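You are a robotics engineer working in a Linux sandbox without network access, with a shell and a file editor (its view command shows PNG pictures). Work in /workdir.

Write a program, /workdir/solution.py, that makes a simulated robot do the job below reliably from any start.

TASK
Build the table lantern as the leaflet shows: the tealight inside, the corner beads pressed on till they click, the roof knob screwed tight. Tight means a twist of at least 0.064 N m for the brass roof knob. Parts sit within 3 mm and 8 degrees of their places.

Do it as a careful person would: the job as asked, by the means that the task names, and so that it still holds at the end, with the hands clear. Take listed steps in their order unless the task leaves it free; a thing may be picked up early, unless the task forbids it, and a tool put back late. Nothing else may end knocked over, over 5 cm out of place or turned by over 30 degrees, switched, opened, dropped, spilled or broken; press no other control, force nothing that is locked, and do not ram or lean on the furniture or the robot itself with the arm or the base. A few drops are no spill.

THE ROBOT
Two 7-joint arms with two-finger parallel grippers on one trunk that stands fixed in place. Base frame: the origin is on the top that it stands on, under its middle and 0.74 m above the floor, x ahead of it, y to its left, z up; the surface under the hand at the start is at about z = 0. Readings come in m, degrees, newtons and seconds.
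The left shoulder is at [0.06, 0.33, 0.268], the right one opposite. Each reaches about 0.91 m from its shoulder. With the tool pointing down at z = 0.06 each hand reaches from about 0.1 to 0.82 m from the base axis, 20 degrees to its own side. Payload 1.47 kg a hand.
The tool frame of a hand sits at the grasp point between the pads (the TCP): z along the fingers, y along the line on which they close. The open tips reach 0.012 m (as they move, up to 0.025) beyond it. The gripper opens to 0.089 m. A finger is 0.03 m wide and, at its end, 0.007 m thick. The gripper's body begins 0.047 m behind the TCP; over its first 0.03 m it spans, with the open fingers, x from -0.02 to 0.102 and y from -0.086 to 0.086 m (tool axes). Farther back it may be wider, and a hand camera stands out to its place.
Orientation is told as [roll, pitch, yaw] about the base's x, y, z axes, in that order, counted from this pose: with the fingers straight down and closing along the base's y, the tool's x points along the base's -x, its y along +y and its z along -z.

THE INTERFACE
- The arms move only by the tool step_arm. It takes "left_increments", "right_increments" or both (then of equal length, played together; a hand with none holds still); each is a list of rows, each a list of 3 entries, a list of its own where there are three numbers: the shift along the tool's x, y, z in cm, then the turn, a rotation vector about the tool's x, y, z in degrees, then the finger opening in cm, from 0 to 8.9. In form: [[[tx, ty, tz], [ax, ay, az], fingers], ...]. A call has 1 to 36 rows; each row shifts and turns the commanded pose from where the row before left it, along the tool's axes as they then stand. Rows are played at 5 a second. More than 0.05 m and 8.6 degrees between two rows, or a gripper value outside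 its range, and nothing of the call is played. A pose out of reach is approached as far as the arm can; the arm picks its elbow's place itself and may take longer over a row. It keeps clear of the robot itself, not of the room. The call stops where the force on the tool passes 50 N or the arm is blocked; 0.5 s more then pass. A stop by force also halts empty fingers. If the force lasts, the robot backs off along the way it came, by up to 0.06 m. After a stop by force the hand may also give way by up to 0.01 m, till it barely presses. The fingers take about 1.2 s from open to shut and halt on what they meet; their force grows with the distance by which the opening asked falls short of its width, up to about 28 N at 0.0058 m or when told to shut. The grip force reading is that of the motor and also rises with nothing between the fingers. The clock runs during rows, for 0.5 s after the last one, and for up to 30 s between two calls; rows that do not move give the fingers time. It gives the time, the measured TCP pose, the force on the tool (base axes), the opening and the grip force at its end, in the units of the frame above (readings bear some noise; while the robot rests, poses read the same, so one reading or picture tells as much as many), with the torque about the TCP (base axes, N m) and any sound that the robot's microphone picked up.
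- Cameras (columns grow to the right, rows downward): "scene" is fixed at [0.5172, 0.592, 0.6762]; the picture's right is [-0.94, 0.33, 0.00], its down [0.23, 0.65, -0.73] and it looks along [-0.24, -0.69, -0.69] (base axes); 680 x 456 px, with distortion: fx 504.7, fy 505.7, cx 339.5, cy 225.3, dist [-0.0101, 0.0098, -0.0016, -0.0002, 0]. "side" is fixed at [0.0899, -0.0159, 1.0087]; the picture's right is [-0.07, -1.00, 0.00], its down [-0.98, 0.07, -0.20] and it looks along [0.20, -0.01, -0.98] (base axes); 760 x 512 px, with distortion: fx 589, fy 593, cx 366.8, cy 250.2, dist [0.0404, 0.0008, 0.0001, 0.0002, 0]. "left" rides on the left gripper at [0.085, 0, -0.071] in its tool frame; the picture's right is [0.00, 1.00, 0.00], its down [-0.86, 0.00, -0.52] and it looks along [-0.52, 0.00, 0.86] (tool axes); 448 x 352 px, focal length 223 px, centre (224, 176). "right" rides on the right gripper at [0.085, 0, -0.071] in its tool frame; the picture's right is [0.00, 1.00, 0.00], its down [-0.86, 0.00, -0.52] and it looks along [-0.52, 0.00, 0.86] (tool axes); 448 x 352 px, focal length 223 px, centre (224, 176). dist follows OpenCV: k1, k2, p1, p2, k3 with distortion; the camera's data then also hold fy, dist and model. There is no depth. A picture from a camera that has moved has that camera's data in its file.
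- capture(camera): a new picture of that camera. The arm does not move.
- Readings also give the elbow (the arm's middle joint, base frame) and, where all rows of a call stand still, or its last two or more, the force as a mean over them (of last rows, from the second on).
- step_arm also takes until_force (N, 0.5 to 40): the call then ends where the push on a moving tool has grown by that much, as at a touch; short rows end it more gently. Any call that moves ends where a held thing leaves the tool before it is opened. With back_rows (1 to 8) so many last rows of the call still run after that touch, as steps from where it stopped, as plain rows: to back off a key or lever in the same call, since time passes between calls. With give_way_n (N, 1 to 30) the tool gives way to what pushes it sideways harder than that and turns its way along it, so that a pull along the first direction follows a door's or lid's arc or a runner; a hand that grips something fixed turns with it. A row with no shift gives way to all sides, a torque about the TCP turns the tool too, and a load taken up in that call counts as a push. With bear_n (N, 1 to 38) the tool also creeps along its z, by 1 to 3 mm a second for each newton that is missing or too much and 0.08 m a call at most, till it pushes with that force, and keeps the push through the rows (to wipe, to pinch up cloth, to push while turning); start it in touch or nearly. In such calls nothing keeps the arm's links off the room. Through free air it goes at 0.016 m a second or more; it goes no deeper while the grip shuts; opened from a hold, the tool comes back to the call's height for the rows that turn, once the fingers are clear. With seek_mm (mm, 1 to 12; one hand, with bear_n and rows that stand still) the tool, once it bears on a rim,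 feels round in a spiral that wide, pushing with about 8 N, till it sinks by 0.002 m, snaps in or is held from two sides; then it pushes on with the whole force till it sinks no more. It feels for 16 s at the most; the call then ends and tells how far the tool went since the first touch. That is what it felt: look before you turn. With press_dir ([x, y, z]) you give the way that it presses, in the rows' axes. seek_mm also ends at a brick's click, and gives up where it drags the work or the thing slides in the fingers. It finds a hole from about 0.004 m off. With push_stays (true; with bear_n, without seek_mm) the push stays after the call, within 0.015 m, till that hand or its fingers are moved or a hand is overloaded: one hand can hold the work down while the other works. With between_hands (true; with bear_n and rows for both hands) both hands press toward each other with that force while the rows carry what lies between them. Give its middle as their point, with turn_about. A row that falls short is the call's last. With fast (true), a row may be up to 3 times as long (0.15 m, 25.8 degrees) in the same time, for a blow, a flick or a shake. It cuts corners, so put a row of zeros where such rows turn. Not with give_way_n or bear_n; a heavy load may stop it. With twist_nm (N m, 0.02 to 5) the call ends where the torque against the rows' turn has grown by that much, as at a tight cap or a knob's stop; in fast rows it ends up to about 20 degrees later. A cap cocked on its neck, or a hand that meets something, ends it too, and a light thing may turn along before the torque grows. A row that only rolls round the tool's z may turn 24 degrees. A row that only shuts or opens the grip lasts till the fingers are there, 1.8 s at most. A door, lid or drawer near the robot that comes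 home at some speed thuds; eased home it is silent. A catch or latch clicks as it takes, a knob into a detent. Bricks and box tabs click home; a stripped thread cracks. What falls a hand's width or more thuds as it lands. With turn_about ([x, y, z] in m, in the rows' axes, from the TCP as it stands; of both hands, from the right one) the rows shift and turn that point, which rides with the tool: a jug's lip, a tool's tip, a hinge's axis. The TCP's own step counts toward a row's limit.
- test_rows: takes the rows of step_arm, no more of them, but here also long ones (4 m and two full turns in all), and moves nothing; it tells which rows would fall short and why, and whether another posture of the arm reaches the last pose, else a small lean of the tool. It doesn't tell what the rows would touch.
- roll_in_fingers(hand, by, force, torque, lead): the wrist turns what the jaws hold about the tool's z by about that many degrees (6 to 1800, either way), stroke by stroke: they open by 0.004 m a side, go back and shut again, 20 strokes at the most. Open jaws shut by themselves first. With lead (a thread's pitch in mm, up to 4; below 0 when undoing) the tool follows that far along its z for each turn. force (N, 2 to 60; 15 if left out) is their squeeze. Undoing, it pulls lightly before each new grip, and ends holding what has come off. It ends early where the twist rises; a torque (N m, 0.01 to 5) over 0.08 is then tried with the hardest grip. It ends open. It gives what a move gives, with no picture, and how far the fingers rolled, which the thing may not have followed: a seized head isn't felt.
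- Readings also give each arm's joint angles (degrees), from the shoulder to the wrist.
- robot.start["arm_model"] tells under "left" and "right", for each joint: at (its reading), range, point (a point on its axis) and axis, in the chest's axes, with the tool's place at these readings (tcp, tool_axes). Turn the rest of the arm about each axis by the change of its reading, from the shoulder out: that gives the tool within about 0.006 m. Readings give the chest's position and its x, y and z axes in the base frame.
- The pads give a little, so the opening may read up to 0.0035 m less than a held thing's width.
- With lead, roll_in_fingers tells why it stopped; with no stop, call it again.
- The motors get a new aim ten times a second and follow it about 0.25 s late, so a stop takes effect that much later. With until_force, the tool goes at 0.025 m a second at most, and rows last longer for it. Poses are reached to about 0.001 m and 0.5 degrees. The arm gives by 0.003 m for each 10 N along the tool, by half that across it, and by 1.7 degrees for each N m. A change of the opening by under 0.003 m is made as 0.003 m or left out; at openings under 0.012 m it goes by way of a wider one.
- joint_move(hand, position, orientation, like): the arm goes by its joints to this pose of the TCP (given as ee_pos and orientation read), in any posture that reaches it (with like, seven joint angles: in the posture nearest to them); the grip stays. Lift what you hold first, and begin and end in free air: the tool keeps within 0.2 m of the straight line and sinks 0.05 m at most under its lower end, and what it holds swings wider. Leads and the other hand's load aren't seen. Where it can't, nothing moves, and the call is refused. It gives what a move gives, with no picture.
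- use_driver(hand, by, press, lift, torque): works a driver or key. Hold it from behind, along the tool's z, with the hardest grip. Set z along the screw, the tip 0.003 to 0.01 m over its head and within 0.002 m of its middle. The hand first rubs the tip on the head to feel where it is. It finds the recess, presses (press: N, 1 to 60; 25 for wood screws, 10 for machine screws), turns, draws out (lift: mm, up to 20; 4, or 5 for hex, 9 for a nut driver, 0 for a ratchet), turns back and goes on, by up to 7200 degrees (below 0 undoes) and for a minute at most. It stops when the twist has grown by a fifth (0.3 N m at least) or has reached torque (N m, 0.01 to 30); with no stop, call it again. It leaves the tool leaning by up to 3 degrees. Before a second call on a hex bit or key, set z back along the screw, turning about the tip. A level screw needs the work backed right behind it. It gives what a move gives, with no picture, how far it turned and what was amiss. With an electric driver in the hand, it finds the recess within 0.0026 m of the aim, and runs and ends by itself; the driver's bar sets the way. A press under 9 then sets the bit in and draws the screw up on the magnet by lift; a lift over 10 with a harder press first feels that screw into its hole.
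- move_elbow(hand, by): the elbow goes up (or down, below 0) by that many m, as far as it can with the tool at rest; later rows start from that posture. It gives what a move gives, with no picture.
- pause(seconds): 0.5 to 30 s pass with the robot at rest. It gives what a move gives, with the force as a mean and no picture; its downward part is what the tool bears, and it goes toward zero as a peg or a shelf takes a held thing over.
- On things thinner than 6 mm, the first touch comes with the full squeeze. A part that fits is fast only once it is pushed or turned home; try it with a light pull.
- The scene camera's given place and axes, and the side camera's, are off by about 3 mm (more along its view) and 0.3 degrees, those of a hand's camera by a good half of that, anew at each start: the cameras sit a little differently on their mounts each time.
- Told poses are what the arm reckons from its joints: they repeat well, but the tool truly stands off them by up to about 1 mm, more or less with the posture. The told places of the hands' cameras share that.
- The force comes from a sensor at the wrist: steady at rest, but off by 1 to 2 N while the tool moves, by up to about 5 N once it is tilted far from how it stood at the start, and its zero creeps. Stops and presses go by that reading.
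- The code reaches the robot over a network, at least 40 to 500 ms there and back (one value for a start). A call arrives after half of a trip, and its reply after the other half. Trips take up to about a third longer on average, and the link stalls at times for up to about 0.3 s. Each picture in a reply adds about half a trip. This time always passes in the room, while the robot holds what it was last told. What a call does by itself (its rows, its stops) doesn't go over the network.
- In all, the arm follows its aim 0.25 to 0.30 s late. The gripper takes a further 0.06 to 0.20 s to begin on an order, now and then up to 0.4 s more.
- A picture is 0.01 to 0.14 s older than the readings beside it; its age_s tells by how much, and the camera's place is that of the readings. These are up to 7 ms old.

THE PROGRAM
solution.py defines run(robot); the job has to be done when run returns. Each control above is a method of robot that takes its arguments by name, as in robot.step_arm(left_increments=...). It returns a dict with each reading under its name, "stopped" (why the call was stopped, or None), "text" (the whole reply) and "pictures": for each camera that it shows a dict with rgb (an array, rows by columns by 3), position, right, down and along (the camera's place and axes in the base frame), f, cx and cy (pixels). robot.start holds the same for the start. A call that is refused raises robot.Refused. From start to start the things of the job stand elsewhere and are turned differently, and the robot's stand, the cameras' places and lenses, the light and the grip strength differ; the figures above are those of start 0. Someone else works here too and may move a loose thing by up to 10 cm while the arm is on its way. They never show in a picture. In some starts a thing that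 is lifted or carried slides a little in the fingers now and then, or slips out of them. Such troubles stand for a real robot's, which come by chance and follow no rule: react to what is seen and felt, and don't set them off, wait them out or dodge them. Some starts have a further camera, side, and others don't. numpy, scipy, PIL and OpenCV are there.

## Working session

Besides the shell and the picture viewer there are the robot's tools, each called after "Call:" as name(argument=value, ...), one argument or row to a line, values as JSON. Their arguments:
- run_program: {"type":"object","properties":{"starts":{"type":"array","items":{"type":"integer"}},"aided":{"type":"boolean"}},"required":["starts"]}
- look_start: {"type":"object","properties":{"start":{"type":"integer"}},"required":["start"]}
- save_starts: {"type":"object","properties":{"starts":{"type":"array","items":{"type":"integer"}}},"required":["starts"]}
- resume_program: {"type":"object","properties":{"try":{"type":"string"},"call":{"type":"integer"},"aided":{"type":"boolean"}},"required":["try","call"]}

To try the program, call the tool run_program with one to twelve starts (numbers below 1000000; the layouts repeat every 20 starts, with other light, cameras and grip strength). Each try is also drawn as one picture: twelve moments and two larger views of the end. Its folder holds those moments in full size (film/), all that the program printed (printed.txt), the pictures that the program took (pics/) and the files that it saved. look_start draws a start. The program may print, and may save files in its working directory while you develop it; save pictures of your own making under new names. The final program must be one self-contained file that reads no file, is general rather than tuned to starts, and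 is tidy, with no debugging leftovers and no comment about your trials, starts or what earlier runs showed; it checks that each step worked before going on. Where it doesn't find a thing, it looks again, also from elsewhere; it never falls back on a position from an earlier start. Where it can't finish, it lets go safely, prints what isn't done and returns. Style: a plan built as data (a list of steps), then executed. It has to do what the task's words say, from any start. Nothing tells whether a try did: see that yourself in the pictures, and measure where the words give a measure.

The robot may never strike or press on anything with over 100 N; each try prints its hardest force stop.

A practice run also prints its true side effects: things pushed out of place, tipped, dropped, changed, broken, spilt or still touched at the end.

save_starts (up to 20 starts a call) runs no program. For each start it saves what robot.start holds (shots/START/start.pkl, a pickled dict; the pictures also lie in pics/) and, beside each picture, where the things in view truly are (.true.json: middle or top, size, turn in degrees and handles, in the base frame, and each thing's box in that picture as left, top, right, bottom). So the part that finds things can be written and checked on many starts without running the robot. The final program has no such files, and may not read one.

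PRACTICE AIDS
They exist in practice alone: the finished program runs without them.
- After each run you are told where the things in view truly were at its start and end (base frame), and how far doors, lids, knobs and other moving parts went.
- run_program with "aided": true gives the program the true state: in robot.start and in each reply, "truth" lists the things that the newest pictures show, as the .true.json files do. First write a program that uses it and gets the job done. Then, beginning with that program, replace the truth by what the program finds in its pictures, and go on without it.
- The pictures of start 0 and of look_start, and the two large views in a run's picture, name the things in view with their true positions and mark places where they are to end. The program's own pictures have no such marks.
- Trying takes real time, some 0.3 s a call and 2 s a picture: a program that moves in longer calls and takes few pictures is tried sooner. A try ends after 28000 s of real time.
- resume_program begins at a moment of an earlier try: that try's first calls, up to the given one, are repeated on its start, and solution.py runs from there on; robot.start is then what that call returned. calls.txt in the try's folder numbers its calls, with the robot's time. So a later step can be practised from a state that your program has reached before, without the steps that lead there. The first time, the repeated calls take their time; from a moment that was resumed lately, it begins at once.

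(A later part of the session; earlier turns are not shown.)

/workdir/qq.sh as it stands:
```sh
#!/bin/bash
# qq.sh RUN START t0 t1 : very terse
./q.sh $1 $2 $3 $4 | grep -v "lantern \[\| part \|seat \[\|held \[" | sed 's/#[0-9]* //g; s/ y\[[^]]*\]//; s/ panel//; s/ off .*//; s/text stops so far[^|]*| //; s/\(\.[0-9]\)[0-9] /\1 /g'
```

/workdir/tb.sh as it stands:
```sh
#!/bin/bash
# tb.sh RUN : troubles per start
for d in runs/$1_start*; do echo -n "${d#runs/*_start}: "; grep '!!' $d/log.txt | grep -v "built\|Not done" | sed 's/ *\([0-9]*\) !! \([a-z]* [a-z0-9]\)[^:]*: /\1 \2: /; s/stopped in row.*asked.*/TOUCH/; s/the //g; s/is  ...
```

Call:
run_program(
  starts=[84,80,77,83,85,86,87,88,89,90,91,104],
)

```text
start 84: the program ran to its end; ended at 1011 s after 516 calls; force stops 0; side effects: none; picture: runs/041_start84/film.png
truly, at the start (base frame, m): lantern base middle [0.253, -0.306, 0.066], turned 95.0 degrees; brass tealight dish middle [0.446, -0.616, 0.007], turned -101.0 degrees; tealight middle [0.251, -0.502, 0.009], turned -35.0 degrees; grooved post middle [0.469, -0.004, 0.062], turned 92.0 degrees; grooved post middle [0.471, -0.057, 0.062], turned -178.0 degrees; grooved post middle [0.473, -0.111, 0.062], turned 92.0 degrees; grooved post middle [0.475, -0.165, 0.062], turned -178.0 degrees; red window panel middle [0.494, -0.397, 0.052], turned -88.0 degrees; yellow window panel middle [0.419, -0.516, 0.052], turned -88.0 degrees; green window panel middle [0.498, -0.513, 0.052], turned -88.0 degrees; blue window panel middle [0.414, -0.4, 0.052], turned -88.0 degrees; square frame middle [0.294, -0.053, 0.019], turned -103.0 degrees; copper roof middle [0.138, -0.507, 0.029], turned 83.0 degrees; white corner bead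 middle [0.431, -0.242, 0.008], turned -151.0 degrees; white corner bead middle [0.36, -0.469, 0.008], turned 142.0 degrees; white corner bead middle [0.387, -0.269, 0.008], turned -5.0 degrees
truly, at the end (base frame, m): lantern base middle [0.312, -0.434, 0.066], turned 95.0 degrees; brass tealight dish middle [0.312, -0.434, 0.021], turned -97.0 degrees; tealight middle [0.312, -0.434, 0.026], turned 31.0 degrees; grooved post middle [0.357, -0.38, 0.064], turned -174.0 degrees; grooved post middle [0.258, -0.389, 0.064], turned -85.0 degrees; grooved post middle [0.367, -0.479, 0.064], turned 95.0 degrees; grooved post middle [0.267, -0.488, 0.064], turned 5.0 degrees; red window panel middle [0.262, -0.438, 0.066], turned -85.0 degrees; yellow window panel middle [0.318, -0.484, 0.066], turned -175.0 degrees; green window panel middle [0.362, -0.43, 0.066], turned -84.0 degrees; blue window panel middle [0.307, -0.384, 0.066], turned 5.0 degrees; square frame middle [0.312, -0.435, 0.119], turned -175.0 degrees; copper roof middle [0.138, -0.507, 0.029], turned 83.0 degrees; white corner bead middle [0.358, -0.38, 0.131], turned -136.0 degrees; white corner bead middle [0.258, -0.389, 0.131], turned -180.0 degrees; white corner bead middle [0.267, -0.489, 0.131], turned -61.0 degrees
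t995 Not done: bead 4 pressed on till it clicks; roof onto the frame; knob screw

start 80: the program ran to its end; ended at 955 s after 507 calls; force stops 0; side effects: none; picture: runs/041_start80/film.png
truly, at the start (base frame, m): lantern base middle [0.319, 0.032, 0.066], turned -86.0 degrees; brass tealight dish middle [0.204, -0.095, 0.007], turned -164.0 degrees; tealight middle [0.352, -0.096, 0.009], turned 9.0 degrees; grooved post middle [0.478, 0.272, 0.062], turned 95.0 degrees; grooved post middle [0.483, 0.219, 0.062], turned -175.0 degrees; grooved post middle [0.487, 0.165, 0.062], turned 95.0 degrees; grooved post middle [0.492, 0.111, 0.062], turned -175.0 degrees; red window panel middle [0.494, -0.157, 0.052], turned -90.0 degrees; yellow window panel middle [0.414, -0.273, 0.052], turned -90.0 degrees; green window panel middle [0.494, -0.273, 0.052], turned -90.0 degrees; blue window panel middle [0.414, -0.157, 0.052], turned -90.0 degrees; square frame middle [0.31, 0.222, 0.019], turned -84.0 degrees; copper roof middle [0.226, -0.233, 0.029], turned 30.0 degrees; white corner bead middle [0.499, 0.033, 0.008], turned 75.0 degrees; white corner bead middle [0.447, -0.049, 0.008], turned -39.0 degrees; white corner bead middle [0.189, 0.039, 0.008], turned 111.0 degrees
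truly, at the end (base frame, m): lantern base middle [0.326, 0.029, 0.066], turned -89.0 degrees; brass tealight dish middle [0.326, 0.029, 0.021], turned -164.0 degrees; tealight middle [0.326, 0.029, 0.026], turned -19.0 degrees; grooved post middle [0.375, 0.08, 0.064], turned -179.0 degrees; grooved post middle [0.275, 0.079, 0.064], turned -88.0 degrees; grooved post middle [0.277, -0.022, 0.064], turned 1.0 degrees; grooved post middle [0.377, -0.02, 0.064], turned 91.0 degrees; red window panel middle [0.276, 0.028, 0.066], turned 91.0 degrees; yellow window panel middle [0.327, -0.021, 0.066], turned -179.0 degrees; green window panel middle [0.376, 0.03, 0.066], turned -89.0 degrees; blue window panel middle [0.324, 0.08, 0.066], turned 1.0 degrees; square frame middle [0.326, 0.03, 0.119], turned -89.0 degrees; copper roof middle [0.326, 0.03, 0.145], turned 0.0 degrees; white corner bead middle [0.275, 0.078, 0.131], turned 112.0 degrees; white corner bead middle [0.277, -0.022, 0.131], turned -7.0 degrees; white corner bead middle [0.375, 0.08, 0.131], turned 82.0 degrees
t955 The lantern is built.

start 77: the program ran to its end; ended at 1044 s after 682 calls; force stops 0; side effects: lantern pane2 is still touched; picture: runs/041_start77/film.png
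truly, at the start (base frame, m): lantern base middle [0.338, 0.03, 0.066], turned 96.0 degrees; brass tealight dish middle [0.224, -0.222, 0.007], turned 160.0 degrees; tealight middle [0.17, 0.016, 0.009], turned -110.0 degrees; grooved post middle [0.471, 0.292, 0.062], turned 91.0 degrees; grooved post middle [0.471, 0.238, 0.062], turned -179.0 degrees; grooved post middle [0.472, 0.184, 0.062], turned 91.0 degrees; grooved post middle [0.472, 0.13, 0.062], turned -179.0 degrees; red window panel middle [0.494, -0.157, 0.052], turned -90.0 degrees; yellow window panel middle [0.414, -0.273, 0.052], turned -90.0 degrees; green window panel middle [0.494, -0.273, 0.052], turned -90.0 degrees; blue window panel middle [0.414, -0.157, 0.052], turned -90.0 degrees; square frame middle [0.266, 0.229, 0.019], turned -81.0 degrees; copper roof middle [0.242, -0.354, 0.029], turned 95.0 degrees; white corner bead middle [0.473, -0.014, 0.008], turned -39.0 degrees; white corner bead middle [0.375, 0.315, 0.008], turned 96.0 degrees; white corner bead middle [0.185, -0.041, 0.008], turned 167.0 degrees
truly, at the end (base frame, m): lantern base middle [0.341, 0.034, 0.066], turned 98.0 degrees; brass tealight dish middle [0.341, 0.034, 0.021], turned 113.0 degrees; tealight middle [0.341, 0.035, 0.026], turned -162.0 degrees; grooved post middle [0.284, 0.076, 0.064], turned -82.0 degrees; grooved post middle [0.299, -0.022, 0.064], turned 8.0 degrees; grooved post middle [0.397, -0.008, 0.064], turned -172.0 degrees; grooved post middle [0.383, 0.091, 0.064], turned -173.0 degrees; red window panel middle [0.493, -0.157, 0.052], turned -90.0 degrees; yellow window panel middle [0.413, -0.273, 0.052], turned -90.0 degrees; green window panel middle [0.495, -0.179, 0.235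], turned 93.0 degrees; blue window panel middle [0.333, 0.084, 0.066], turned 8.0 degrees; square frame middle [0.266, 0.229, 0.019], turned -81.0 degrees; copper roof middle [0.242, -0.354, 0.029], turned 95.0 degrees; white corner bead middle [0.473, -0.014, 0.008], turned -39.0 degrees; white corner bead middle [0.375, 0.315, 0.008], turned 96.0 degrees; white corner bead middle [0.185, -0.041, 0.008], turned 167.0 degrees
t1006 Not done: green panel between its posts; yellow panel between its posts; re

start 83: the program ran to its end; ended at 992 s after 605 calls; force stops 0; side effects: none; picture: runs/041_start83/film.png
truly, at the start (base frame, m): lantern base middle [0.347, -0.103, 0.066], turned -91.0 degrees; brass tealight dish middle [0.21, -0.205, 0.007], turned -144.0 degrees; tealight middle [0.311, -0.247, 0.009], turned 57.0 degrees; grooved post middle [0.481, 0.18, 0.062], turned 84.0 degrees; grooved post middle [0.475, 0.126, 0.062], turned 174.0 degrees; grooved post middle [0.47, 0.072, 0.062], turned 84.0 degrees; grooved post middle [0.464, 0.018, 0.062], turned 174.0 degrees; red window panel middle [0.476, -0.3, 0.052], turned -90.0 degrees; yellow window panel middle [0.396, -0.415, 0.052], turned -90.0 degrees; green window panel middle [0.476, -0.416, 0.052], turned -90.0 degrees; blue window panel middle [0.397, -0.299, 0.052], turned -90.0 degrees; square frame middle [0.237, 0.081, 0.019], turned -63.0 degrees; copper roof middle [0.177, -0.458, 0.029], turned 5.0 degrees; white corner bead middle [0.502, -0.035, 0.008], turned 78.0 degrees; white corner bead middle [0.23, -0.064, 0.008], turned -104.0 degrees; white corner bead middle [0.594, -0.388, 0.008], turned -37.0 degrees
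truly, at the end (base frame, m): lantern base middle [0.409, -0.164, 0.066], turned -97.0 degrees; brass tealight dish middle [0.41, -0.164, 0.021], turned 180.0 degrees; tealight middle [0.41, -0.164, 0.026], turned -10.0 degrees; grooved post middle [0.366, -0.108, 0.064], turned -96.0 degrees; grooved post middle [0.465, -0.12, 0.064], turned 173.0 degrees; grooved post middle [0.453, -0.22, 0.064], turned 83.0 degrees; grooved post middle [0.354, -0.207, 0.064], turned -7.0 degrees; red window panel middle [0.36, -0.157, 0.066], turned -97.0 degrees; yellow window panel middle [0.403, -0.214, 0.066], turned -7.0 degrees; green window panel middle [0.459, -0.17, 0.066], turned -97.0 degrees; blue window panel middle [0.415, -0.114, 0.066], turned 173.0 degrees; square frame middle [0.409, -0.164, 0.119], turned -97.0 degrees; copper roof middle [0.177, -0.458, 0.029], turned 5.0 degrees; white corner bead middle [0.502, -0.035, 0.008], turned 78.0 degrees; white corner bead middle [0.465, -0.12, 0.131], turned -141.0 degrees; white corner bead middle [0.366, -0.108, 0.131], turned 58.0 degrees
t975 Not done: bead 3 pressed on till it clicks; bead 4 pressed on till it click

start 85: the program ran to its end; ended at 1883 s after 905 calls; force stops 0; side effects: none; picture: runs/041_start85/film.png
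truly, at the start (base frame, m): lantern base middle [0.359, 0.003, 0.066], turned -77.0 degrees; brass tealight dish middle [0.184, -0.058, 0.007], turned 141.0 degrees; tealight middle [0.481, 0.035, 0.009], turned -103.0 degrees; grooved post middle [0.463, 0.299, 0.062], turned 94.0 degrees; grooved post middle [0.467, 0.245, 0.062], turned -176.0 degrees; grooved post middle [0.471, 0.191, 0.062], turned 94.0 degrees; grooved post middle [0.474, 0.137, 0.062], turned -176.0 degrees; red window panel middle [0.474, -0.182, 0.052], turned -86.0 degrees; yellow window panel middle [0.403, -0.303, 0.052], turned -86.0 degrees; green window panel middle [0.483, -0.297, 0.052], turned -86.0 degrees; blue window panel middle [0.394, -0.188, 0.052], turned -86.0 degrees; square frame middle [0.33, 0.223, 0.019], turned -77.0 degrees; copper roof middle [0.221, -0.333, 0.029], turned -120.0 degrees; white corner bead middle [0.308, 0.34, 0.008], turned 159.0 degrees; white corner bead middle [0.496, -0.032, 0.008], turned -86.0 degrees; white corner bead middle [0.173, 0.186, 0.008], turned -51.0 degrees
truly, at the end (base frame, m): lantern base middle [0.31, 0.001, 0.066], turned -77.0 degrees; brass tealight dish middle [0.311, 0.001, 0.021], turned 122.0 degrees; tealight middle [0.311, 0.001, 0.026], turned -120.0 degrees; grooved post middle [0.37, -0.037, 0.064], turned 103.0 degrees; grooved post middle [0.272, -0.059, 0.064], turned 13.0 degrees; grooved post middle [0.348, 0.061, 0.064], turned -166.0 degrees; grooved post middle [0.25, 0.039, 0.064], turned -76.0 degrees; red window panel middle [0.262, -0.01, 0.066], turned -77.0 degrees; yellow window panel middle [0.321, -0.048, 0.066], turned -167.0 degrees; green window panel middle [0.359, 0.012, 0.066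], turned -77.0 degrees; blue window panel middle [0.299, 0.05, 0.066], turned 12.0 degrees; square frame middle [0.31, 0.001, 0.119], turned -78.0 degrees; copper roof middle [0.31, 0.001, 0.145], turned -79.0 degrees; white corner bead middle [0.25, 0.039, 0.131], turned 129.0 degrees; white corner bead middle [0.37, -0.037, 0.131], turned 124.0 degrees; white corner bead middle [0.272, -0.059, 0.131], turned -55.0 degrees
t1882 The lantern is built.

start 86: the program ran to its end; ended at 1035 s after 538 calls; force stops 0; side effects: none; picture: runs/041_start86/film.png
truly, at the start (base frame, m): lantern base middle [0.347, 0.01, 0.066], turned -90.0 degrees; brass tealight dish middle [0.289, -0.122, 0.007], turned 71.0 degrees; tealight middle [0.499, 0.001, 0.009], turned -69.0 degrees; grooved post middle [0.476, 0.275, 0.062], turned 89.0 degrees; grooved post middle [0.475, 0.221, 0.062], turned 179.0 degrees; grooved post middle [0.475, 0.167, 0.062], turned 89.0 degrees; grooved post middle [0.474, 0.113, 0.062], turned 179.0 degrees; red window panel middle [0.494, -0.157, 0.052], turned -90.0 degrees; yellow window panel middle [0.414, -0.273, 0.052], turned -90.0 degrees; green window panel middle [0.494, -0.273, 0.052], turned -90.0 degrees; blue window panel middle [0.414, -0.157, 0.052], turned -90.0 degrees; square frame middle [0.194, 0.196, 0.019], turned -123.0 degrees; copper roof middle [0.222, -0.327, 0.029], turned -44.0 degrees; white corner bead middle [0.367, -0.119, 0.008], turned 101.0 degrees; white corner bead middle [0.447, -0.061, 0.008], turned 6.0 degrees; white corner bead middle [0.147, -0.053, 0.008], turned -157.0 degrees
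truly, at the end (base frame, m): lantern base middle [0.367, 0.079, 0.066], turned -87.0 degrees; brass tealight dish middle [0.366, 0.078, 0.021], turned -43.0 degrees; tealight middle [0.366, 0.078, 0.026], turned -8.0 degrees; grooved post middle [0.414, 0.131, 0.064], turned -177.0 degrees; grooved post middle [0.314, 0.126, 0.064], turned -87.0 degrees; grooved post middle [0.319, 0.026, 0.064], turned 2.0 degrees; grooved post middle [0.419, 0.031, 0.064], turned 92.0 degrees; red window panel middle [0.317, 0.077, 0.066], turned -87.0 degrees; yellow window panel middle [0.369, 0.029, 0.066], turned 3.0 degrees; green window panel middle [0.417, 0.081, 0.066], turned -87.0 degrees; blue window panel middle [0.364, 0.129, 0.066], turned 3.0 degrees; square frame middle [0.367, 0.079, 0.119], turned -88.0 degrees; copper roof middle [0.367, 0.079, 0.145], turned 2.0 degrees; white corner bead middle [0.319, 0.026, 0.131], turned 106.0 degrees; white corner bead middle [0.419, 0.031, 0.131], turned 43.0 degrees; white corner bead middle [0.414, 0.131, 0.131], turned -95.0 degrees
t1035 The lantern is built.

start 87: the program ran to its end; ended at 1521 s after 706 calls; force stops 0; side effects: none; picture: runs/041_start87/film.png
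truly, at the start (base frame, m): lantern base middle [0.35, 0.041, 0.066], turned -92.0 degrees; brass tealight dish middle [0.322, -0.075, 0.007], turned 163.0 degrees; tealight middle [0.221, -0.043, 0.009], turned -161.0 degrees; grooved post middle [0.445, 0.323, 0.062], turned 95.0 degrees; grooved post middle [0.451, 0.27, 0.062], turned -175.0 degrees; grooved post middle [0.456, 0.216, 0.062], turned 95.0 degrees; grooved post middle [0.461, 0.162, 0.062], turned -175.0 degrees; red window panel middle [0.494, -0.157, 0.052], turned -90.0 degrees; yellow window panel middle [0.414, -0.273, 0.052], turned -90.0 degrees; green window panel middle [0.494, -0.273, 0.052], turned -90.0 degrees; blue window panel middle [0.414, -0.157, 0.052], turned -90.0 degrees; square frame middle [0.319, 0.216, 0.019], turned -86.0 degrees; copper roof middle [0.292, -0.311, 0.029], turned -114.0 degrees; white corner bead middle [0.173, 0.143, 0.008], turned -147.0 degrees; white corner bead middle [0.502, 0.025, 0.008], turned 17.0 degrees; white corner bead middle [0.459, -0.017, 0.008], turned -37.0 degrees
truly, at the end (base frame, m): lantern base middle [0.355, 0.038, 0.066], turned -91.0 degrees; brass tealight dish middle [0.355, 0.038, 0.021], turned 102.0 degrees; tealight middle [0.355, 0.037, 0.026], turned -162.0 degrees; grooved post middle [0.404, -0.013, 0.064], turned 89.0 degrees; grooved post middle [0.406, 0.087, 0.064], turned 179.0 degrees; grooved post middle [0.306, 0.089, 0.064], turned -91.0 degrees; grooved post middle [0.303, -0.011, 0.064], turned -2.0 degrees; red window panel middle [0.305, 0.039, 0.066], turned 89.0 degrees; yellow window panel middle [0.354, -0.012, 0.066], turned 179.0 degrees; green window panel middle [0.405, 0.037, 0.066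], turned -91.0 degrees; blue window panel middle [0.356, 0.088, 0.066], turned -2.0 degrees; square frame middle [0.355, 0.038, 0.119], turned -91.0 degrees; copper roof middle [0.355, 0.038, 0.145], turned -92.0 degrees; white corner bead middle [0.306, 0.089, 0.131], turned -148.0 degrees; white corner bead middle [0.303, -0.011, 0.131], turned -15.0 degrees; white corner bead middle [0.403, -0.013, 0.131], turned -37.0 degrees
t1520 The lantern is built.

start 88: the program ran to its end; ended at 1385 s after 652 calls; force stops 0; side effects: none; picture: runs/041_start88/film.png
truly, at the start (base frame, m): lantern base middle [0.386, -0.193, 0.066], turned 91.0 degrees; brass tealight dish middle [0.219, -0.165, 0.007], turned -31.0 degrees; tealight middle [0.348, -0.441, 0.009], turned -6.0 degrees; grooved post middle [0.474, 0.099, 0.062], turned 88.0 degrees; grooved post middle [0.472, 0.045, 0.062], turned 178.0 degrees; grooved post middle [0.471, -0.009, 0.062], turned 88.0 degrees; grooved post middle [0.469, -0.063, 0.062], turned 178.0 degrees; red window panel middle [0.494, -0.357, 0.052], turned -90.0 degrees; yellow window panel middle [0.414, -0.473, 0.052], turned -90.0 degrees; green window panel middle [0.494, -0.473, 0.052], turned -90.0 degrees; blue window panel middle [0.414, -0.357, 0.052], turned -90.0 degrees; square frame middle [0.261, -0.012, 0.019], turned -89.0 degrees; copper roof middle [0.161, -0.486, 0.029], turned -77.0 degrees; white corner bead middle [0.261, -0.354, 0.008], turned -65.0 degrees; white corner bead middle [0.489, -0.201, 0.008], turned -74.0 degrees; white corner bead middle [0.376, 0.052, 0.008], turned 148.0 degrees
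truly, at the end (base frame, m): lantern base middle [0.332, -0.193, 0.066], turned 91.0 degrees; brass tealight dish middle [0.332, -0.193, 0.021], turned -30.0 degrees; tealight middle [0.332, -0.194, 0.026], turned 57.0 degrees; grooved post middle [0.381, -0.142, 0.064], turned -178.0 degrees; grooved post middle [0.281, -0.144, 0.064], turned -89.0 degrees; grooved post middle [0.282, -0.244, 0.064], turned 1.0 degrees; grooved post middle [0.383, -0.242, 0.064], turned 91.0 degrees; red window panel middle [0.281, -0.194, 0.066], turned -89.0 degrees; yellow window panel middle [0.333, -0.244, 0.066], turned 1.0 degrees; green window panel middle [0.381, -0.192, 0.066], turned -89.0 degrees; blue window panel middle [0.331, -0.143, 0.066], turned 1.0 degrees; square frame middle [0.332, -0.193, 0.119], turned -89.0 degrees; copper roof middle [0.332, -0.193, 0.145], turned 0.0 degrees; white corner bead middle [0.281, -0.144, 0.131], turned -20.0 degrees; white corner bead middle [0.383, -0.242, 0.131], turned -79.0 degrees; white corner bead middle [0.381, -0.142, 0.131], turned 115.0 degrees
t1385 The lantern is built.

start 89: the program ran to its end; ended at 1088 s after 569 calls; force stops 0; side effects: none; picture: runs/041_start89/film.png
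truly, at the start (base frame, m): lantern base middle [0.232, -0.019, 0.066], turned 80.0 degrees; brass tealight dish middle [0.183, -0.314, 0.007], turned -14.0 degrees; tealight middle [0.091, -0.157, 0.009], turned 148.0 degrees; grooved post middle [0.384, 0.232, 0.062], turned 96.0 degrees; grooved post middle [0.39, 0.178, 0.062], turned -174.0 degrees; grooved post middle [0.395, 0.125, 0.062], turned 96.0 degrees; grooved post middle [0.401, 0.071, 0.062], turned -174.0 degrees; red window panel middle [0.45, -0.232, 0.052], turned -91.0 degrees; yellow window panel middle [0.367, -0.346, 0.052], turned -91.0 degrees; green window panel middle [0.447, -0.348, 0.052], turned -91.0 degrees; blue window panel middle [0.37, -0.23, 0.052], turned -91.0 degrees; square frame middle [0.206, 0.178, 0.019], turned -60.0 degrees; copper roof middle [0.247, -0.43, 0.029], turned 56.0 degrees; white corner bead middle [0.247, -0.144, 0.008], turned -67.0 degrees; white corner bead middle [0.551, -0.318, 0.008], turned 173.0 degrees; white corner bead middle [0.28, -0.199, 0.008], turned -102.0 degrees
truly, at the end (base frame, m): lantern base middle [0.237, -0.019, 0.066], turned 80.0 degrees; brass tealight dish middle [0.237, -0.019, 0.021], turned 65.0 degrees; tealight middle [0.237, -0.019, 0.026], turned 108.0 degrees; grooved post middle [0.277, -0.078, 0.064], turned 80.0 degrees; grooved post middle [0.196, 0.039, 0.064], turned -100.0 degrees; grooved post middle [0.178, -0.059, 0.064], turned -11.0 degrees; grooved post middle [0.295, 0.021, 0.064], turned 169.0 degrees; red window panel middle [0.187, -0.01, 0.066], turned -100.0 degrees; yellow window panel middle [0.228, -0.068, 0.066], turned -10.0 degrees; green window panel middle [0.286, -0.028, 0.066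], turned -100.0 degrees; blue window panel middle [0.245, 0.03, 0.066], turned -10.0 degrees; square frame middle [0.237, -0.019, 0.119], turned -100.0 degrees; white corner bead middle [0.277, -0.077, 0.131], turned -49.0 degrees; white corner bead middle [0.178, -0.059, 0.131], turned -137.0 degrees; white corner bead middle [0.295, 0.021, 0.131], turned -91.0 degrees; white corner bead middle [0.196, 0.039, 0.131], turned -169.0 degrees
t1088 The lantern is built.

start 90: the program ran to its end; ended at 981 s after 499 calls; force stops 0; side effects: none; picture: runs/041_start90/film.png
truly, at the start (base frame, m): lantern base middle [0.343, -0.02, 0.066], turned -89.0 degrees; brass tealight dish middle [0.336, -0.163, 0.007], turned -169.0 degrees; tealight middle [0.141, -0.084, 0.009], turned 52.0 degrees; grooved post middle [0.465, 0.299, 0.062], turned 98.0 degrees; grooved post middle [0.472, 0.245, 0.062], turned -172.0 degrees; grooved post middle [0.479, 0.192, 0.062], turned 98.0 degrees; grooved post middle [0.486, 0.138, 0.062], turned -172.0 degrees; red window panel middle [0.487, -0.174, 0.052], turned -89.0 degrees; yellow window panel middle [0.408, -0.291, 0.052], turned -89.0 degrees; green window panel middle [0.488, -0.29, 0.052], turned -89.0 degrees; blue window panel middle [0.407, -0.175, 0.052], turned -89.0 degrees; square frame middle [0.256, 0.218, 0.019], turned -59.0 degrees; copper roof middle [0.201, -0.263, 0.029], turned 168.0 degrees; white corner bead middle [0.469, -0.033, 0.008], turned 52.0 degrees; white corner bead middle [0.232, -0.108, 0.008], turned 0.0 degrees; white corner bead middle [0.55, -0.282, 0.008], turned 72.0 degrees
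truly, at the end (base frame, m): lantern base middle [0.349, -0.02, 0.066], turned -91.0 degrees; brass tealight dish middle [0.349, -0.02, 0.021], turned -77.0 degrees; tealight middle [0.348, -0.02, 0.026], turned 111.0 degrees; grooved post middle [0.299, 0.032, 0.064], turned -91.0 degrees; grooved post middle [0.4, 0.03, 0.064], turned 179.0 degrees; grooved post middle [0.298, -0.069, 0.064], turned 0.0 degrees; grooved post middle [0.398, -0.071, 0.064], turned 89.0 degrees; red window panel middle [0.298, -0.018, 0.066], turned 89.0 degrees; yellow window panel middle [0.348, -0.069, 0.066], turned 179.0 degrees; green window panel middle [0.399, -0.02, 0.066], turned -91.0 degrees; blue window panel middle [0.349, 0.031, 0.066], turned -1.0 degrees; square frame middle [0.349, -0.019, 0.119], turned -91.0 degrees; copper roof middle [0.349, -0.019, 0.145], turned 178.0 degrees; white corner bead middle [0.398, -0.07, 0.131], turned 53.0 degrees; white corner bead middle [0.299, 0.031, 0.131], turned 0.0 degrees; white corner bead middle [0.399, 0.03, 0.131], turned 131.0 degrees
t981 The lantern is built.

start 91: the program ran to its end; ended at 1337 s after 739 calls; force stops 0; side effects: none; picture: runs/041_start91/film.png
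truly, at the start (base frame, m): lantern base middle [0.233, 0.014, 0.066], turned -99.0 degrees; brass tealight dish middle [0.33, -0.287, 0.007], turned 52.0 degrees; tealight middle [0.406, -0.027, 0.009], turned -29.0 degrees; grooved post middle [0.476, 0.285, 0.062], turned 91.0 degrees; grooved post middle [0.477, 0.231, 0.062], turned -179.0 degrees; grooved post middle [0.478, 0.177, 0.062], turned 91.0 degrees; grooved post middle [0.479, 0.123, 0.062], turned -179.0 degrees; red window panel middle [0.494, -0.157, 0.052], turned -90.0 degrees; yellow window panel middle [0.414, -0.273, 0.052], turned -90.0 degrees; green window panel middle [0.494, -0.273, 0.052], turned -90.0 degrees; blue window panel middle [0.414, -0.157, 0.052], turned -90.0 degrees; square frame middle [0.262, 0.207, 0.019], turned -61.0 degrees; copper roof middle [0.215, -0.226, 0.029], turned 80.0 degrees; white corner bead middle [0.382, 0.238, 0.008], turned -40.0 degrees; white corner bead middle [0.302, -0.163, 0.008], turned 55.0 degrees; white corner bead middle [0.58, -0.263, 0.008], turned -111.0 degrees
truly, at the end (base frame, m): lantern base middle [0.24, 0.017, 0.066], turned -105.0 degrees; brass tealight dish middle [0.241, 0.017, 0.021], turned 66.0 degrees; tealight middle [0.241, 0.017, 0.026], turned 1.0 degrees; grooved post middle [0.302, 0.052, 0.064], turned 165.0 degrees; grooved post middle [0.205, 0.078, 0.064], turned -105.0 degrees; grooved post middle [0.179, -0.018, 0.064], turned -15.0 degrees; grooved post middle [0.276, -0.045, 0.064], turned 75.0 degrees; red window panel middle [0.192, 0.03, 0.066], turned -105.0 degrees; yellow window panel middle [0.228, -0.032, 0.066], turned -15.0 degrees; green window panel middle [0.288, 0.004, 0.066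], turned -105.0 degrees; blue window panel middle [0.253, 0.065, 0.066], turned -15.0 degrees; square frame middle [0.241, 0.017, 0.119], turned -105.0 degrees; copper roof middle [0.241, 0.017, 0.145], turned 74.0 degrees; white corner bead middle [0.276, -0.045, 0.131], turned -117.0 degrees; white corner bead middle [0.302, 0.052, 0.131], turned 69.0 degrees; white corner bead middle [0.205, 0.078, 0.131], turned -37.0 degrees
t1337 The lantern is built.

start 104: the program ran to its end; ended at 934 s after 549 calls; force stops 0; side effects: none; picture: runs/041_start104/film.png
truly, at the start (base frame, m): lantern base middle [0.253, -0.306, 0.066], turned 95.0 degrees; brass tealight dish middle [0.446, -0.616, 0.007], turned -101.0 degrees; tealight middle [0.251, -0.502, 0.009], turned -35.0 degrees; grooved post middle [0.469, -0.004, 0.062], turned 92.0 degrees; grooved post middle [0.471, -0.058, 0.062], turned -178.0 degrees; grooved post middle [0.473, -0.112, 0.062], turned 92.0 degrees; grooved post middle [0.475, -0.166, 0.062], turned -178.0 degrees; red window panel middle [0.494, -0.397, 0.052], turned -88.0 degrees; yellow window panel middle [0.418, -0.516, 0.052], turned -88.0 degrees; green window panel middle [0.498, -0.513, 0.052], turned -88.0 degrees; blue window panel middle [0.414, -0.4, 0.052], turned -88.0 degrees; square frame middle [0.294, -0.054, 0.019], turned -103.0 degrees; copper roof middle [0.138, -0.507, 0.029], turned 83.0 degrees; white corner bead middle [0.431, -0.242, 0.008], turned -151.0 degrees; white corner bead middle [0.36, -0.47, 0.008], turned 142.0 degrees; white corner bead middle [0.387, -0.269, 0.008], turned -5.0 degrees
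truly, at the end (base frame, m): lantern base middle [0.309, -0.434, 0.066], turned 94.0 degrees; brass tealight dish middle [0.309, -0.433, 0.021], turned -10.0 degrees; tealight middle [0.308, -0.433, 0.026], turned 29.0 degrees; grooved post middle [0.355, -0.38, 0.064], turned -175.0 degrees; grooved post middle [0.255, -0.387, 0.064], turned -85.0 degrees; grooved post middle [0.363, -0.48, 0.064], turned 94.0 degrees; grooved post middle [0.263, -0.487, 0.064], turned 3.0 degrees; red window panel middle [0.259, -0.437, 0.066], turned -85.0 degrees; yellow window panel middle [0.313, -0.483, 0.066], turned 4.0 degrees; green window panel middle [0.36, -0.431, 0.066], turned -86.0 degrees; blue window panel middle [0.305, -0.383, 0.066], turned -176.0 degrees; square frame middle [0.309, -0.434, 0.119], turned -176.0 degrees; copper roof middle [0.138, -0.507, 0.029], turned 83.0 degrees; white corner bead middle [0.355, -0.38, 0.131], turned -169.0 degrees; white corner bead middle [0.255, -0.387, 0.131], turned 177.0 degrees; white corner bead middle [0.263, -0.487, 0.131], turned -62.0 degrees
t920 Not done: bead 4 pressed on till it clicks; roof onto the frame; knob screw
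```

```bash
cd /workdir; cp -r src src_041; ./tb.sh 041 14; cat q.sh
```

```text
104: 536 red p: red panel is out of reach;761 bead 3: bead is out of reach;881 bead 4: bead is out of reach;920 bead 4: moving lantern does not bring it withi;
77: 513 green p: green panel does not go in;640 green p: green panel does not go in;769 green p: green panel does not go in;896 green p: TOUCH;904 green p: TOUCH;913 green p: TOUCH;922 green p: TOUCH;997 green p: green panel does not go in;1003 green p: arm fell short;1006 green p: arm fell short;1009 let g: arm fell short;1013 let g: arm fell short;1017 let g: arm fell short;1021 let g: arm fell short;
80: 
83: 78 calibrate t: base gone;762 bead 3: bead gone;975 bead 3: bead is nowhere to be seen;
84: 91 calibrate t: base gone;814 bead 3: bead is out of reach;950 bead 4: bead is out of reach;995 bead 4: moving lantern does not bring it withi;
85: 700 bead 2: TOUCH;864 bead 4: bead gone;930 bead 4: bead is out of reach;1082 bead 4: bead does not go in;1407 bead 4: bead does not go in;
86: 81 calibrate t: base gone;
87: 909 roof o: roof gone;993 roof o: roof SLIP;1082 roof o: roof SLIP;
88: 739 bead 3: bead gone;886 bead 4: bead is out of reach;
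89: 
90: 
91: 178 tealight i: tealight gone;268 tealight i: tealight SLIP;941 roof o: roof does not go in;
#!/bin/bash
# q.sh RUN START t0 t1 : terse log
awk -v a=$3 -v b=$4 '$1>=a && $1<=b' runs/$1_start$2/log.txt | grep -v "N$\| find \|host shift\|LOW ELB\|do move_el\| == " | sed 's/the force on the tool changed.*/TOUCH/; s/; the commanded pose.*//; s/  */ /g; s/(first [0-9.]*)//; s/ cpu.*//; s/ look \([0-9]*\) .*/ #\1/; s/!! [^:]*:/!!/; s/\[ /[/g; s/share /s/' | tr -d "'(," | awk '{ if ($2 ~ /^#/) printf "%s ", $2; else print $0}' | cut -c1-${5:-190}
```

```bash
cd /workdir && ./q.sh 041 77 410 520 | head -70
```

```text
#42  412 part blue panel [1.59 -2.74 1.17] s0.95  
#43  418 part blue panel [-0.56 -0.02 -0.71] s0.86  
#44  430 held [-0.51 0.01 0.14 -0.01 -0.17 -0.09] s0.96  
 430 lantern [338.6 30.89 -0.67 0. 0. 6.12] s0.93  
 438 lower 0.3 off [0.01 0.22] F [-0.5 0.1 0.7] ) stop
#45  441 seat [0.97] 
 449 choose r green panel c[494.2 -270.8 51.5] lean 0 z[0. 0. 1.] y[-1. -0.02 0. ]  tilt 0/0 w3)
#46  457 part green panel [-1.83 -1.94 -1.26] s0.93  
#47  463 part green panel [0.09 -0.91 0.33] s0.98  
#48  474 held [0.43 -0.29 -1.37 0.04 -0.36 -0.34] s0.97  
 474 lantern [338.87 30.15 -0.75 -0.06 -0.07 6.05] s0.93  
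 477 lower 100.4 off [0.2 0.61] F [-0.3 -0.5 -0.2] ) stop
#49  479 held [-0.66 0.19 3.78 0.03 -0.42 0.17] s0.99  
 479 lantern [339.09 30.19 -0.84 -0.07 -0.09 6.08] s0.92  
 482 lower 96.4 off [-0.26 0.43] F [-0.3 -0.6 0.7] ) stop
#50  485 held [0.1 -0.07 -0.3 -0.05 -0.36 -0.03] s0.95  
 485 lantern [338.97 30.16 -0.68 -0.09 -0.06 6.05] s0.93  
 488 lower 96.1 off [0.27 -0.29] F [-0.3 -0.5 -0.1] ) stop
#51  491 held [-0.01 0.14 -0.03 0. -0.77 0.18] s0.97  
 491 lantern [339.22 30.45 -0.63 -0.05 -0.1 6.06] s0.93  
 494 lower 95.6 off [0.03 -0.25] F [-0.1 -0.7 -0.2] ) stop
#52  496 held [-0.06 0.01 -0.43 0. -1.03 -0.02] s1.00  
 496 lantern [339.24 30.41 -0.44 -0.03 -0.08 6.08] s0.93  
 500 lower 96.5 off [0.75 0.71] F [-0.3 -0.7 0.7] ) stop
#53  502 held [0.32 -0.01 0.34 0.04 -0.15 -0.07] s0.97  
 502 lantern [338.99 30.32 -0.66 -0.12 -0.08 6.1 ] s0.91  
 506 lower 95.4 off [-0.12 0.04] F [-0.1 -0.5 0.0] ) stop
#54  508 held [-0.19 -0.17 -0.78 -0.03 -1.18 -0.14] s0.95  
 508 lantern [339.1 30.19 -0.54 -0.15 -0.08 6.04] s0.91  
 511 lower 96.1 off [0.48 0.4 ] F [-0.1 -0.6 0.2] ) stop
 513 !! the green panel does not go in
```

```bash
cd /workdir && ./q.sh 041 83 735 980 | head -50; echo; ./qq.sh 041 104 740 930
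```

```text
 736 lower 6.3 off [-0.5 0.13] F [0.1 0.9 -0.4] ) stop
#79  738 held [-0.5 -0.35 -0.79 0. 0. 0. ] s0.59  
 738 lantern [409.3 -163.75 0.57 -0.08 -0.04 -7.24] s0.95  
 742 lower 6.2 off [0.06 0.06] F [0.0 0.9 -0.3] ) stop
#80  744 held [-0.54 0.34 -1.06 0. 0. 0. ] s0.45  
 744 lantern [409.42 -163.74 0.38 -0.09 -0.04 -7.21] s0.93  
 748 lower 3.3 off [0.85 0.06] F [0.1 0.8 -0.5] ) stop
 749 lower -0.6 off [1.25 0.36] F [0.3 0.8 -0.1] 8.0) stop
 750 text heard: thud
#81  753 lantern [408.81 -164.45 0.53 -0.04 -0.04 -7.17] s0.99  
 762 !! the bead is not where it was
#82 #83  776 locate 2 None s0.50 
#84 #85 #86 #87 #88  807 locate 5 bead c[352.3 -213.7 130.8] lean 0 z[0. 0. 1.] y[0. 1. 0.] hole tilt 92 az 88 s0.34 
#89 #90 #91 #92  839 locate 4 None s0.25 
#93 #94 #95 #96 #97  874 locate 5 bead c[348.5 -211.6 130.8] lean 0 z[0. 0. 1.] y[0. 1. 0.] s0.46 
#98 #99 #100 #101  907 locate 4 None s0.52 
#102 #103 #104 #105 #106  940 locate 5 bead c[354.9 -213. 130.8] lean 0 z[0. 0. 1.] y[0. 1. 0.] hole tilt 92 az 112 s0.58 
#107 #108 #109 #110  975 locate 4 None s0.19 
 975 !! the bead is nowhere to be seen
 975 !! bead 3 pressed on till it clicks; bead 4 pressed on till it clicks; roof onto the frame; knob screwed tight; hands clear

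 746 lower 0.4
 756 bear 12 [257.5 -287.2 163.7] yaw -236.5 twist 0.0 [-1.8 0.5 11.9]
 759 text heard: snap
 759 bear 20 [257.3 -286.7 162.5] yaw -236.5 twist 0.0 [-1.7 -0.5 20.1]
 760 bear 1 [254.3 -287.9 163. ] yaw -236.5 twist 0.0 [1.1 1.5 2.4]
 761 choose FAIL
 761 !! the bead is out of reach
 833 room [309.4 -333.9 0.1 0.0 -0.0 3.38] -> [309.7 -433.5 0.2 -0.0 -0.1 3.6 ] 
 833 choose r bead c[388.6 -268.2 7.5] lean 0 z[0. 0. 1.]  tilt 0/0 w16)
 866 lower 0.7
 876 bear 12 [263.4 -488.7 163.4] yaw -146.5 twist 0.0 [-0.1 0.8 11.9]
 879 text heard: snap
 879 bear 20 [263.8 -488.7 162.5] yaw -146.6 twist 0.0 [-1.9 1.7 20.7]
 880 bear 1 [261.5 -486.8 162.9] yaw -146.5 twist 0.0 [0.5 0.8 0.0]
 881 choose FAIL
 881 !! the bead is out of reach
 920 room [309.4 -434.5 0.0 -0.0 -0.0 4.18] -> [309.4 -434.5 0.0 -0.0 -0.0 4.18] FAIL
 920 !! moving the lantern does not bring it within reach
 920 !! bead 4 pressed on till it clicks; roof onto the frame; knob screwed tight; hands clear
```

```bash
cd /workdir && ./q.sh 041 77 225 405 | grep -v lantern | head -50; grep -n "def groove_turn" -A22 src/e_find.py; cat pv.py
```

```text
#24  227 held [-0.3 0.11 0.42 -0.2 0.55 0.05] s0.84  
 235 lower -0.8 off [0.36 -0.11] F [0.0 0.4 0.6] ) stop
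#25  240 seat [0.6] 
 249 choose l post c[465.1 290.3 62. ] lean 0 z[0. 0. 1.] y[-1. -0.05 0. ]  tilt 0/0 w20)
#26  257 part post [2.27 -5.38 177.67] s0.91  
 257 choose l post c[470.3 292.8 62. ] lean 0 z[0. 0. 1.] y[1. 0.01 0. ]  tilt 0/0 w20)
#27  267 part post [0.31 0.13 -0.07] s0.95  
#28  273 part post [-0.15 -0.21 0.23] s0.82  
#29  286 held [-0.3 -0.36 0.46 0.11 0.88 -0.11] s0.91  
 289 lower 118.1 off [-0.03 0.34] F [-0.1 0.0 0.2] ) stop
#30  292 held [0.14 0.05 0.11 -0.25 -0.87 0.03] s0.90  
 300 lower -0.5 off [0.23 -0.14] F [-0.1 -0.7 0.3] ) stop
#31  304 seat [0.82] 
 304 choose l post c[467.6 236.3 62. ] lean 0 z[0. 0. 1.] y[-1. -0.05 0. ]  tilt 0/0 w20)
#32  311 part post [1.75 -3.57 -92.74] s0.93  
 311 choose l post c[471.1 238.3 62. ] lean 0 z[0. 0. 1.] y[0. 1. 0.]  tilt 0/0 w20)
#33  322 part post [-0.17 0.42 0.18] s0.96  
#34  328 part post [0.06 -0.09 0.04] s0.74  
#35  342 held [-0.38 -0.27 0.74 -0.31 0.7 -0.11] s0.95  
 350 lower -0.5 off [0.73 -0.63] F [0.0 0.1 0.2] ) stop
#36  355 seat [0.89] 
 355 choose l post c[470.1 182.4 62. ] lean 0 z[0. 0. 1.] y[-1. -0.05 0. ]  tilt 0/0 w20)
#37  364 part post [1.96 -1.47 178.09] s0.98  
 364 choose l post c[471.5 184.4 62. ] lean 0 z[0. 0. 1.] y[1. 0.01 0. ]  tilt 0/0 w20)
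#38  372 part post [-0.19 -0.05 -0.4 ] s0.89  
#39  379 part post [-0.05 0.26 -90.16] s0.89  
#40  389 held [-0.31 -0.4 0.48 -0.47 0.79 0.01] s0.93  
 398 lower -0.6 off [-0.38 0.39] F [0.3 0.1 -0.1] ) stop
#41  402 seat [0.91] 
 402 choose l blue panel c[414.5 -157.9 51.5] lean 0 z[0. 0. 1.] y[-1. 0.01 0. ]  tilt 0/0 w3)
117:def groove_turn(view, post):
118-    """The quarter turn that makes a post's -x and -y the sides that show a notch in its top."""
119-    side = np.vstack([lattice((-8.6, -7), (-.9, .9), 100), lattice(-7.5, (-5.5, 5.5), 100)])
120-    colours = view.samples(post.at([side @ rz(turn).T for turn in (0, 90, 180, 270)]))
121-    plain = colours[:, 4:].mean(1, keepdims=True)
122-    notch = np.sort(np.linalg.norm(colours[:, :4] - plain, axis=2))[:, 2:].mean(1) / np.linalg.norm(plain, axis=(1, 2))
123-    return 90 * np.argmax(notch + np.roll(notch, -1))
124-
125-
126-def rail_turn(views, frame):
127-    """The quarter turn that lays a frame's x along the rails that show through it."""
128-    fits = [(view, *fit(FRAME.edges, frame, [view], (4, 4, 0, 0, 0, 5))) for view in views]
129-    return max((0, 90), key=lambda turn: sum(
130-        view.agreement(placed(STAND.edges(view.camera.p), pose.at_height(0) @ upright(0, 0, 0, turn)))
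131-        for view, pose, share in fits if share > .6))
132-
133-
134-HOLE_AXES = np.array([rz(bearing) @ rot((0, tilt, 0)) for tilt in range(0, 121, 8) for bearing in range(0, 360, 8)])
135-
136-
137-def hole_way(views, part):
138-    """The way in which a ball's dark hole faces, or None if no picture shows it."""
139-    flat = part.kind.radius - 1.5
# pv.py RUN start:i,j start:k ... [cols scale]
from dbg import *
import sys
ims=[];lab=[];cols,scale=3,1
for a in sys.argv[2:]:
    if ':' in a:
        s,ii=a.split(':');R=recs(f'{sys.argv[1]}_start{s}')
        for i in eval('['+ii+']'): ims.append(R[i]['rgb'][:,:,::-1].copy());lab.append(f'{s}:{i}')
    else: cols,scale=eval(a)
mont(ims,'v/a.png',cols,scale,lab)
```

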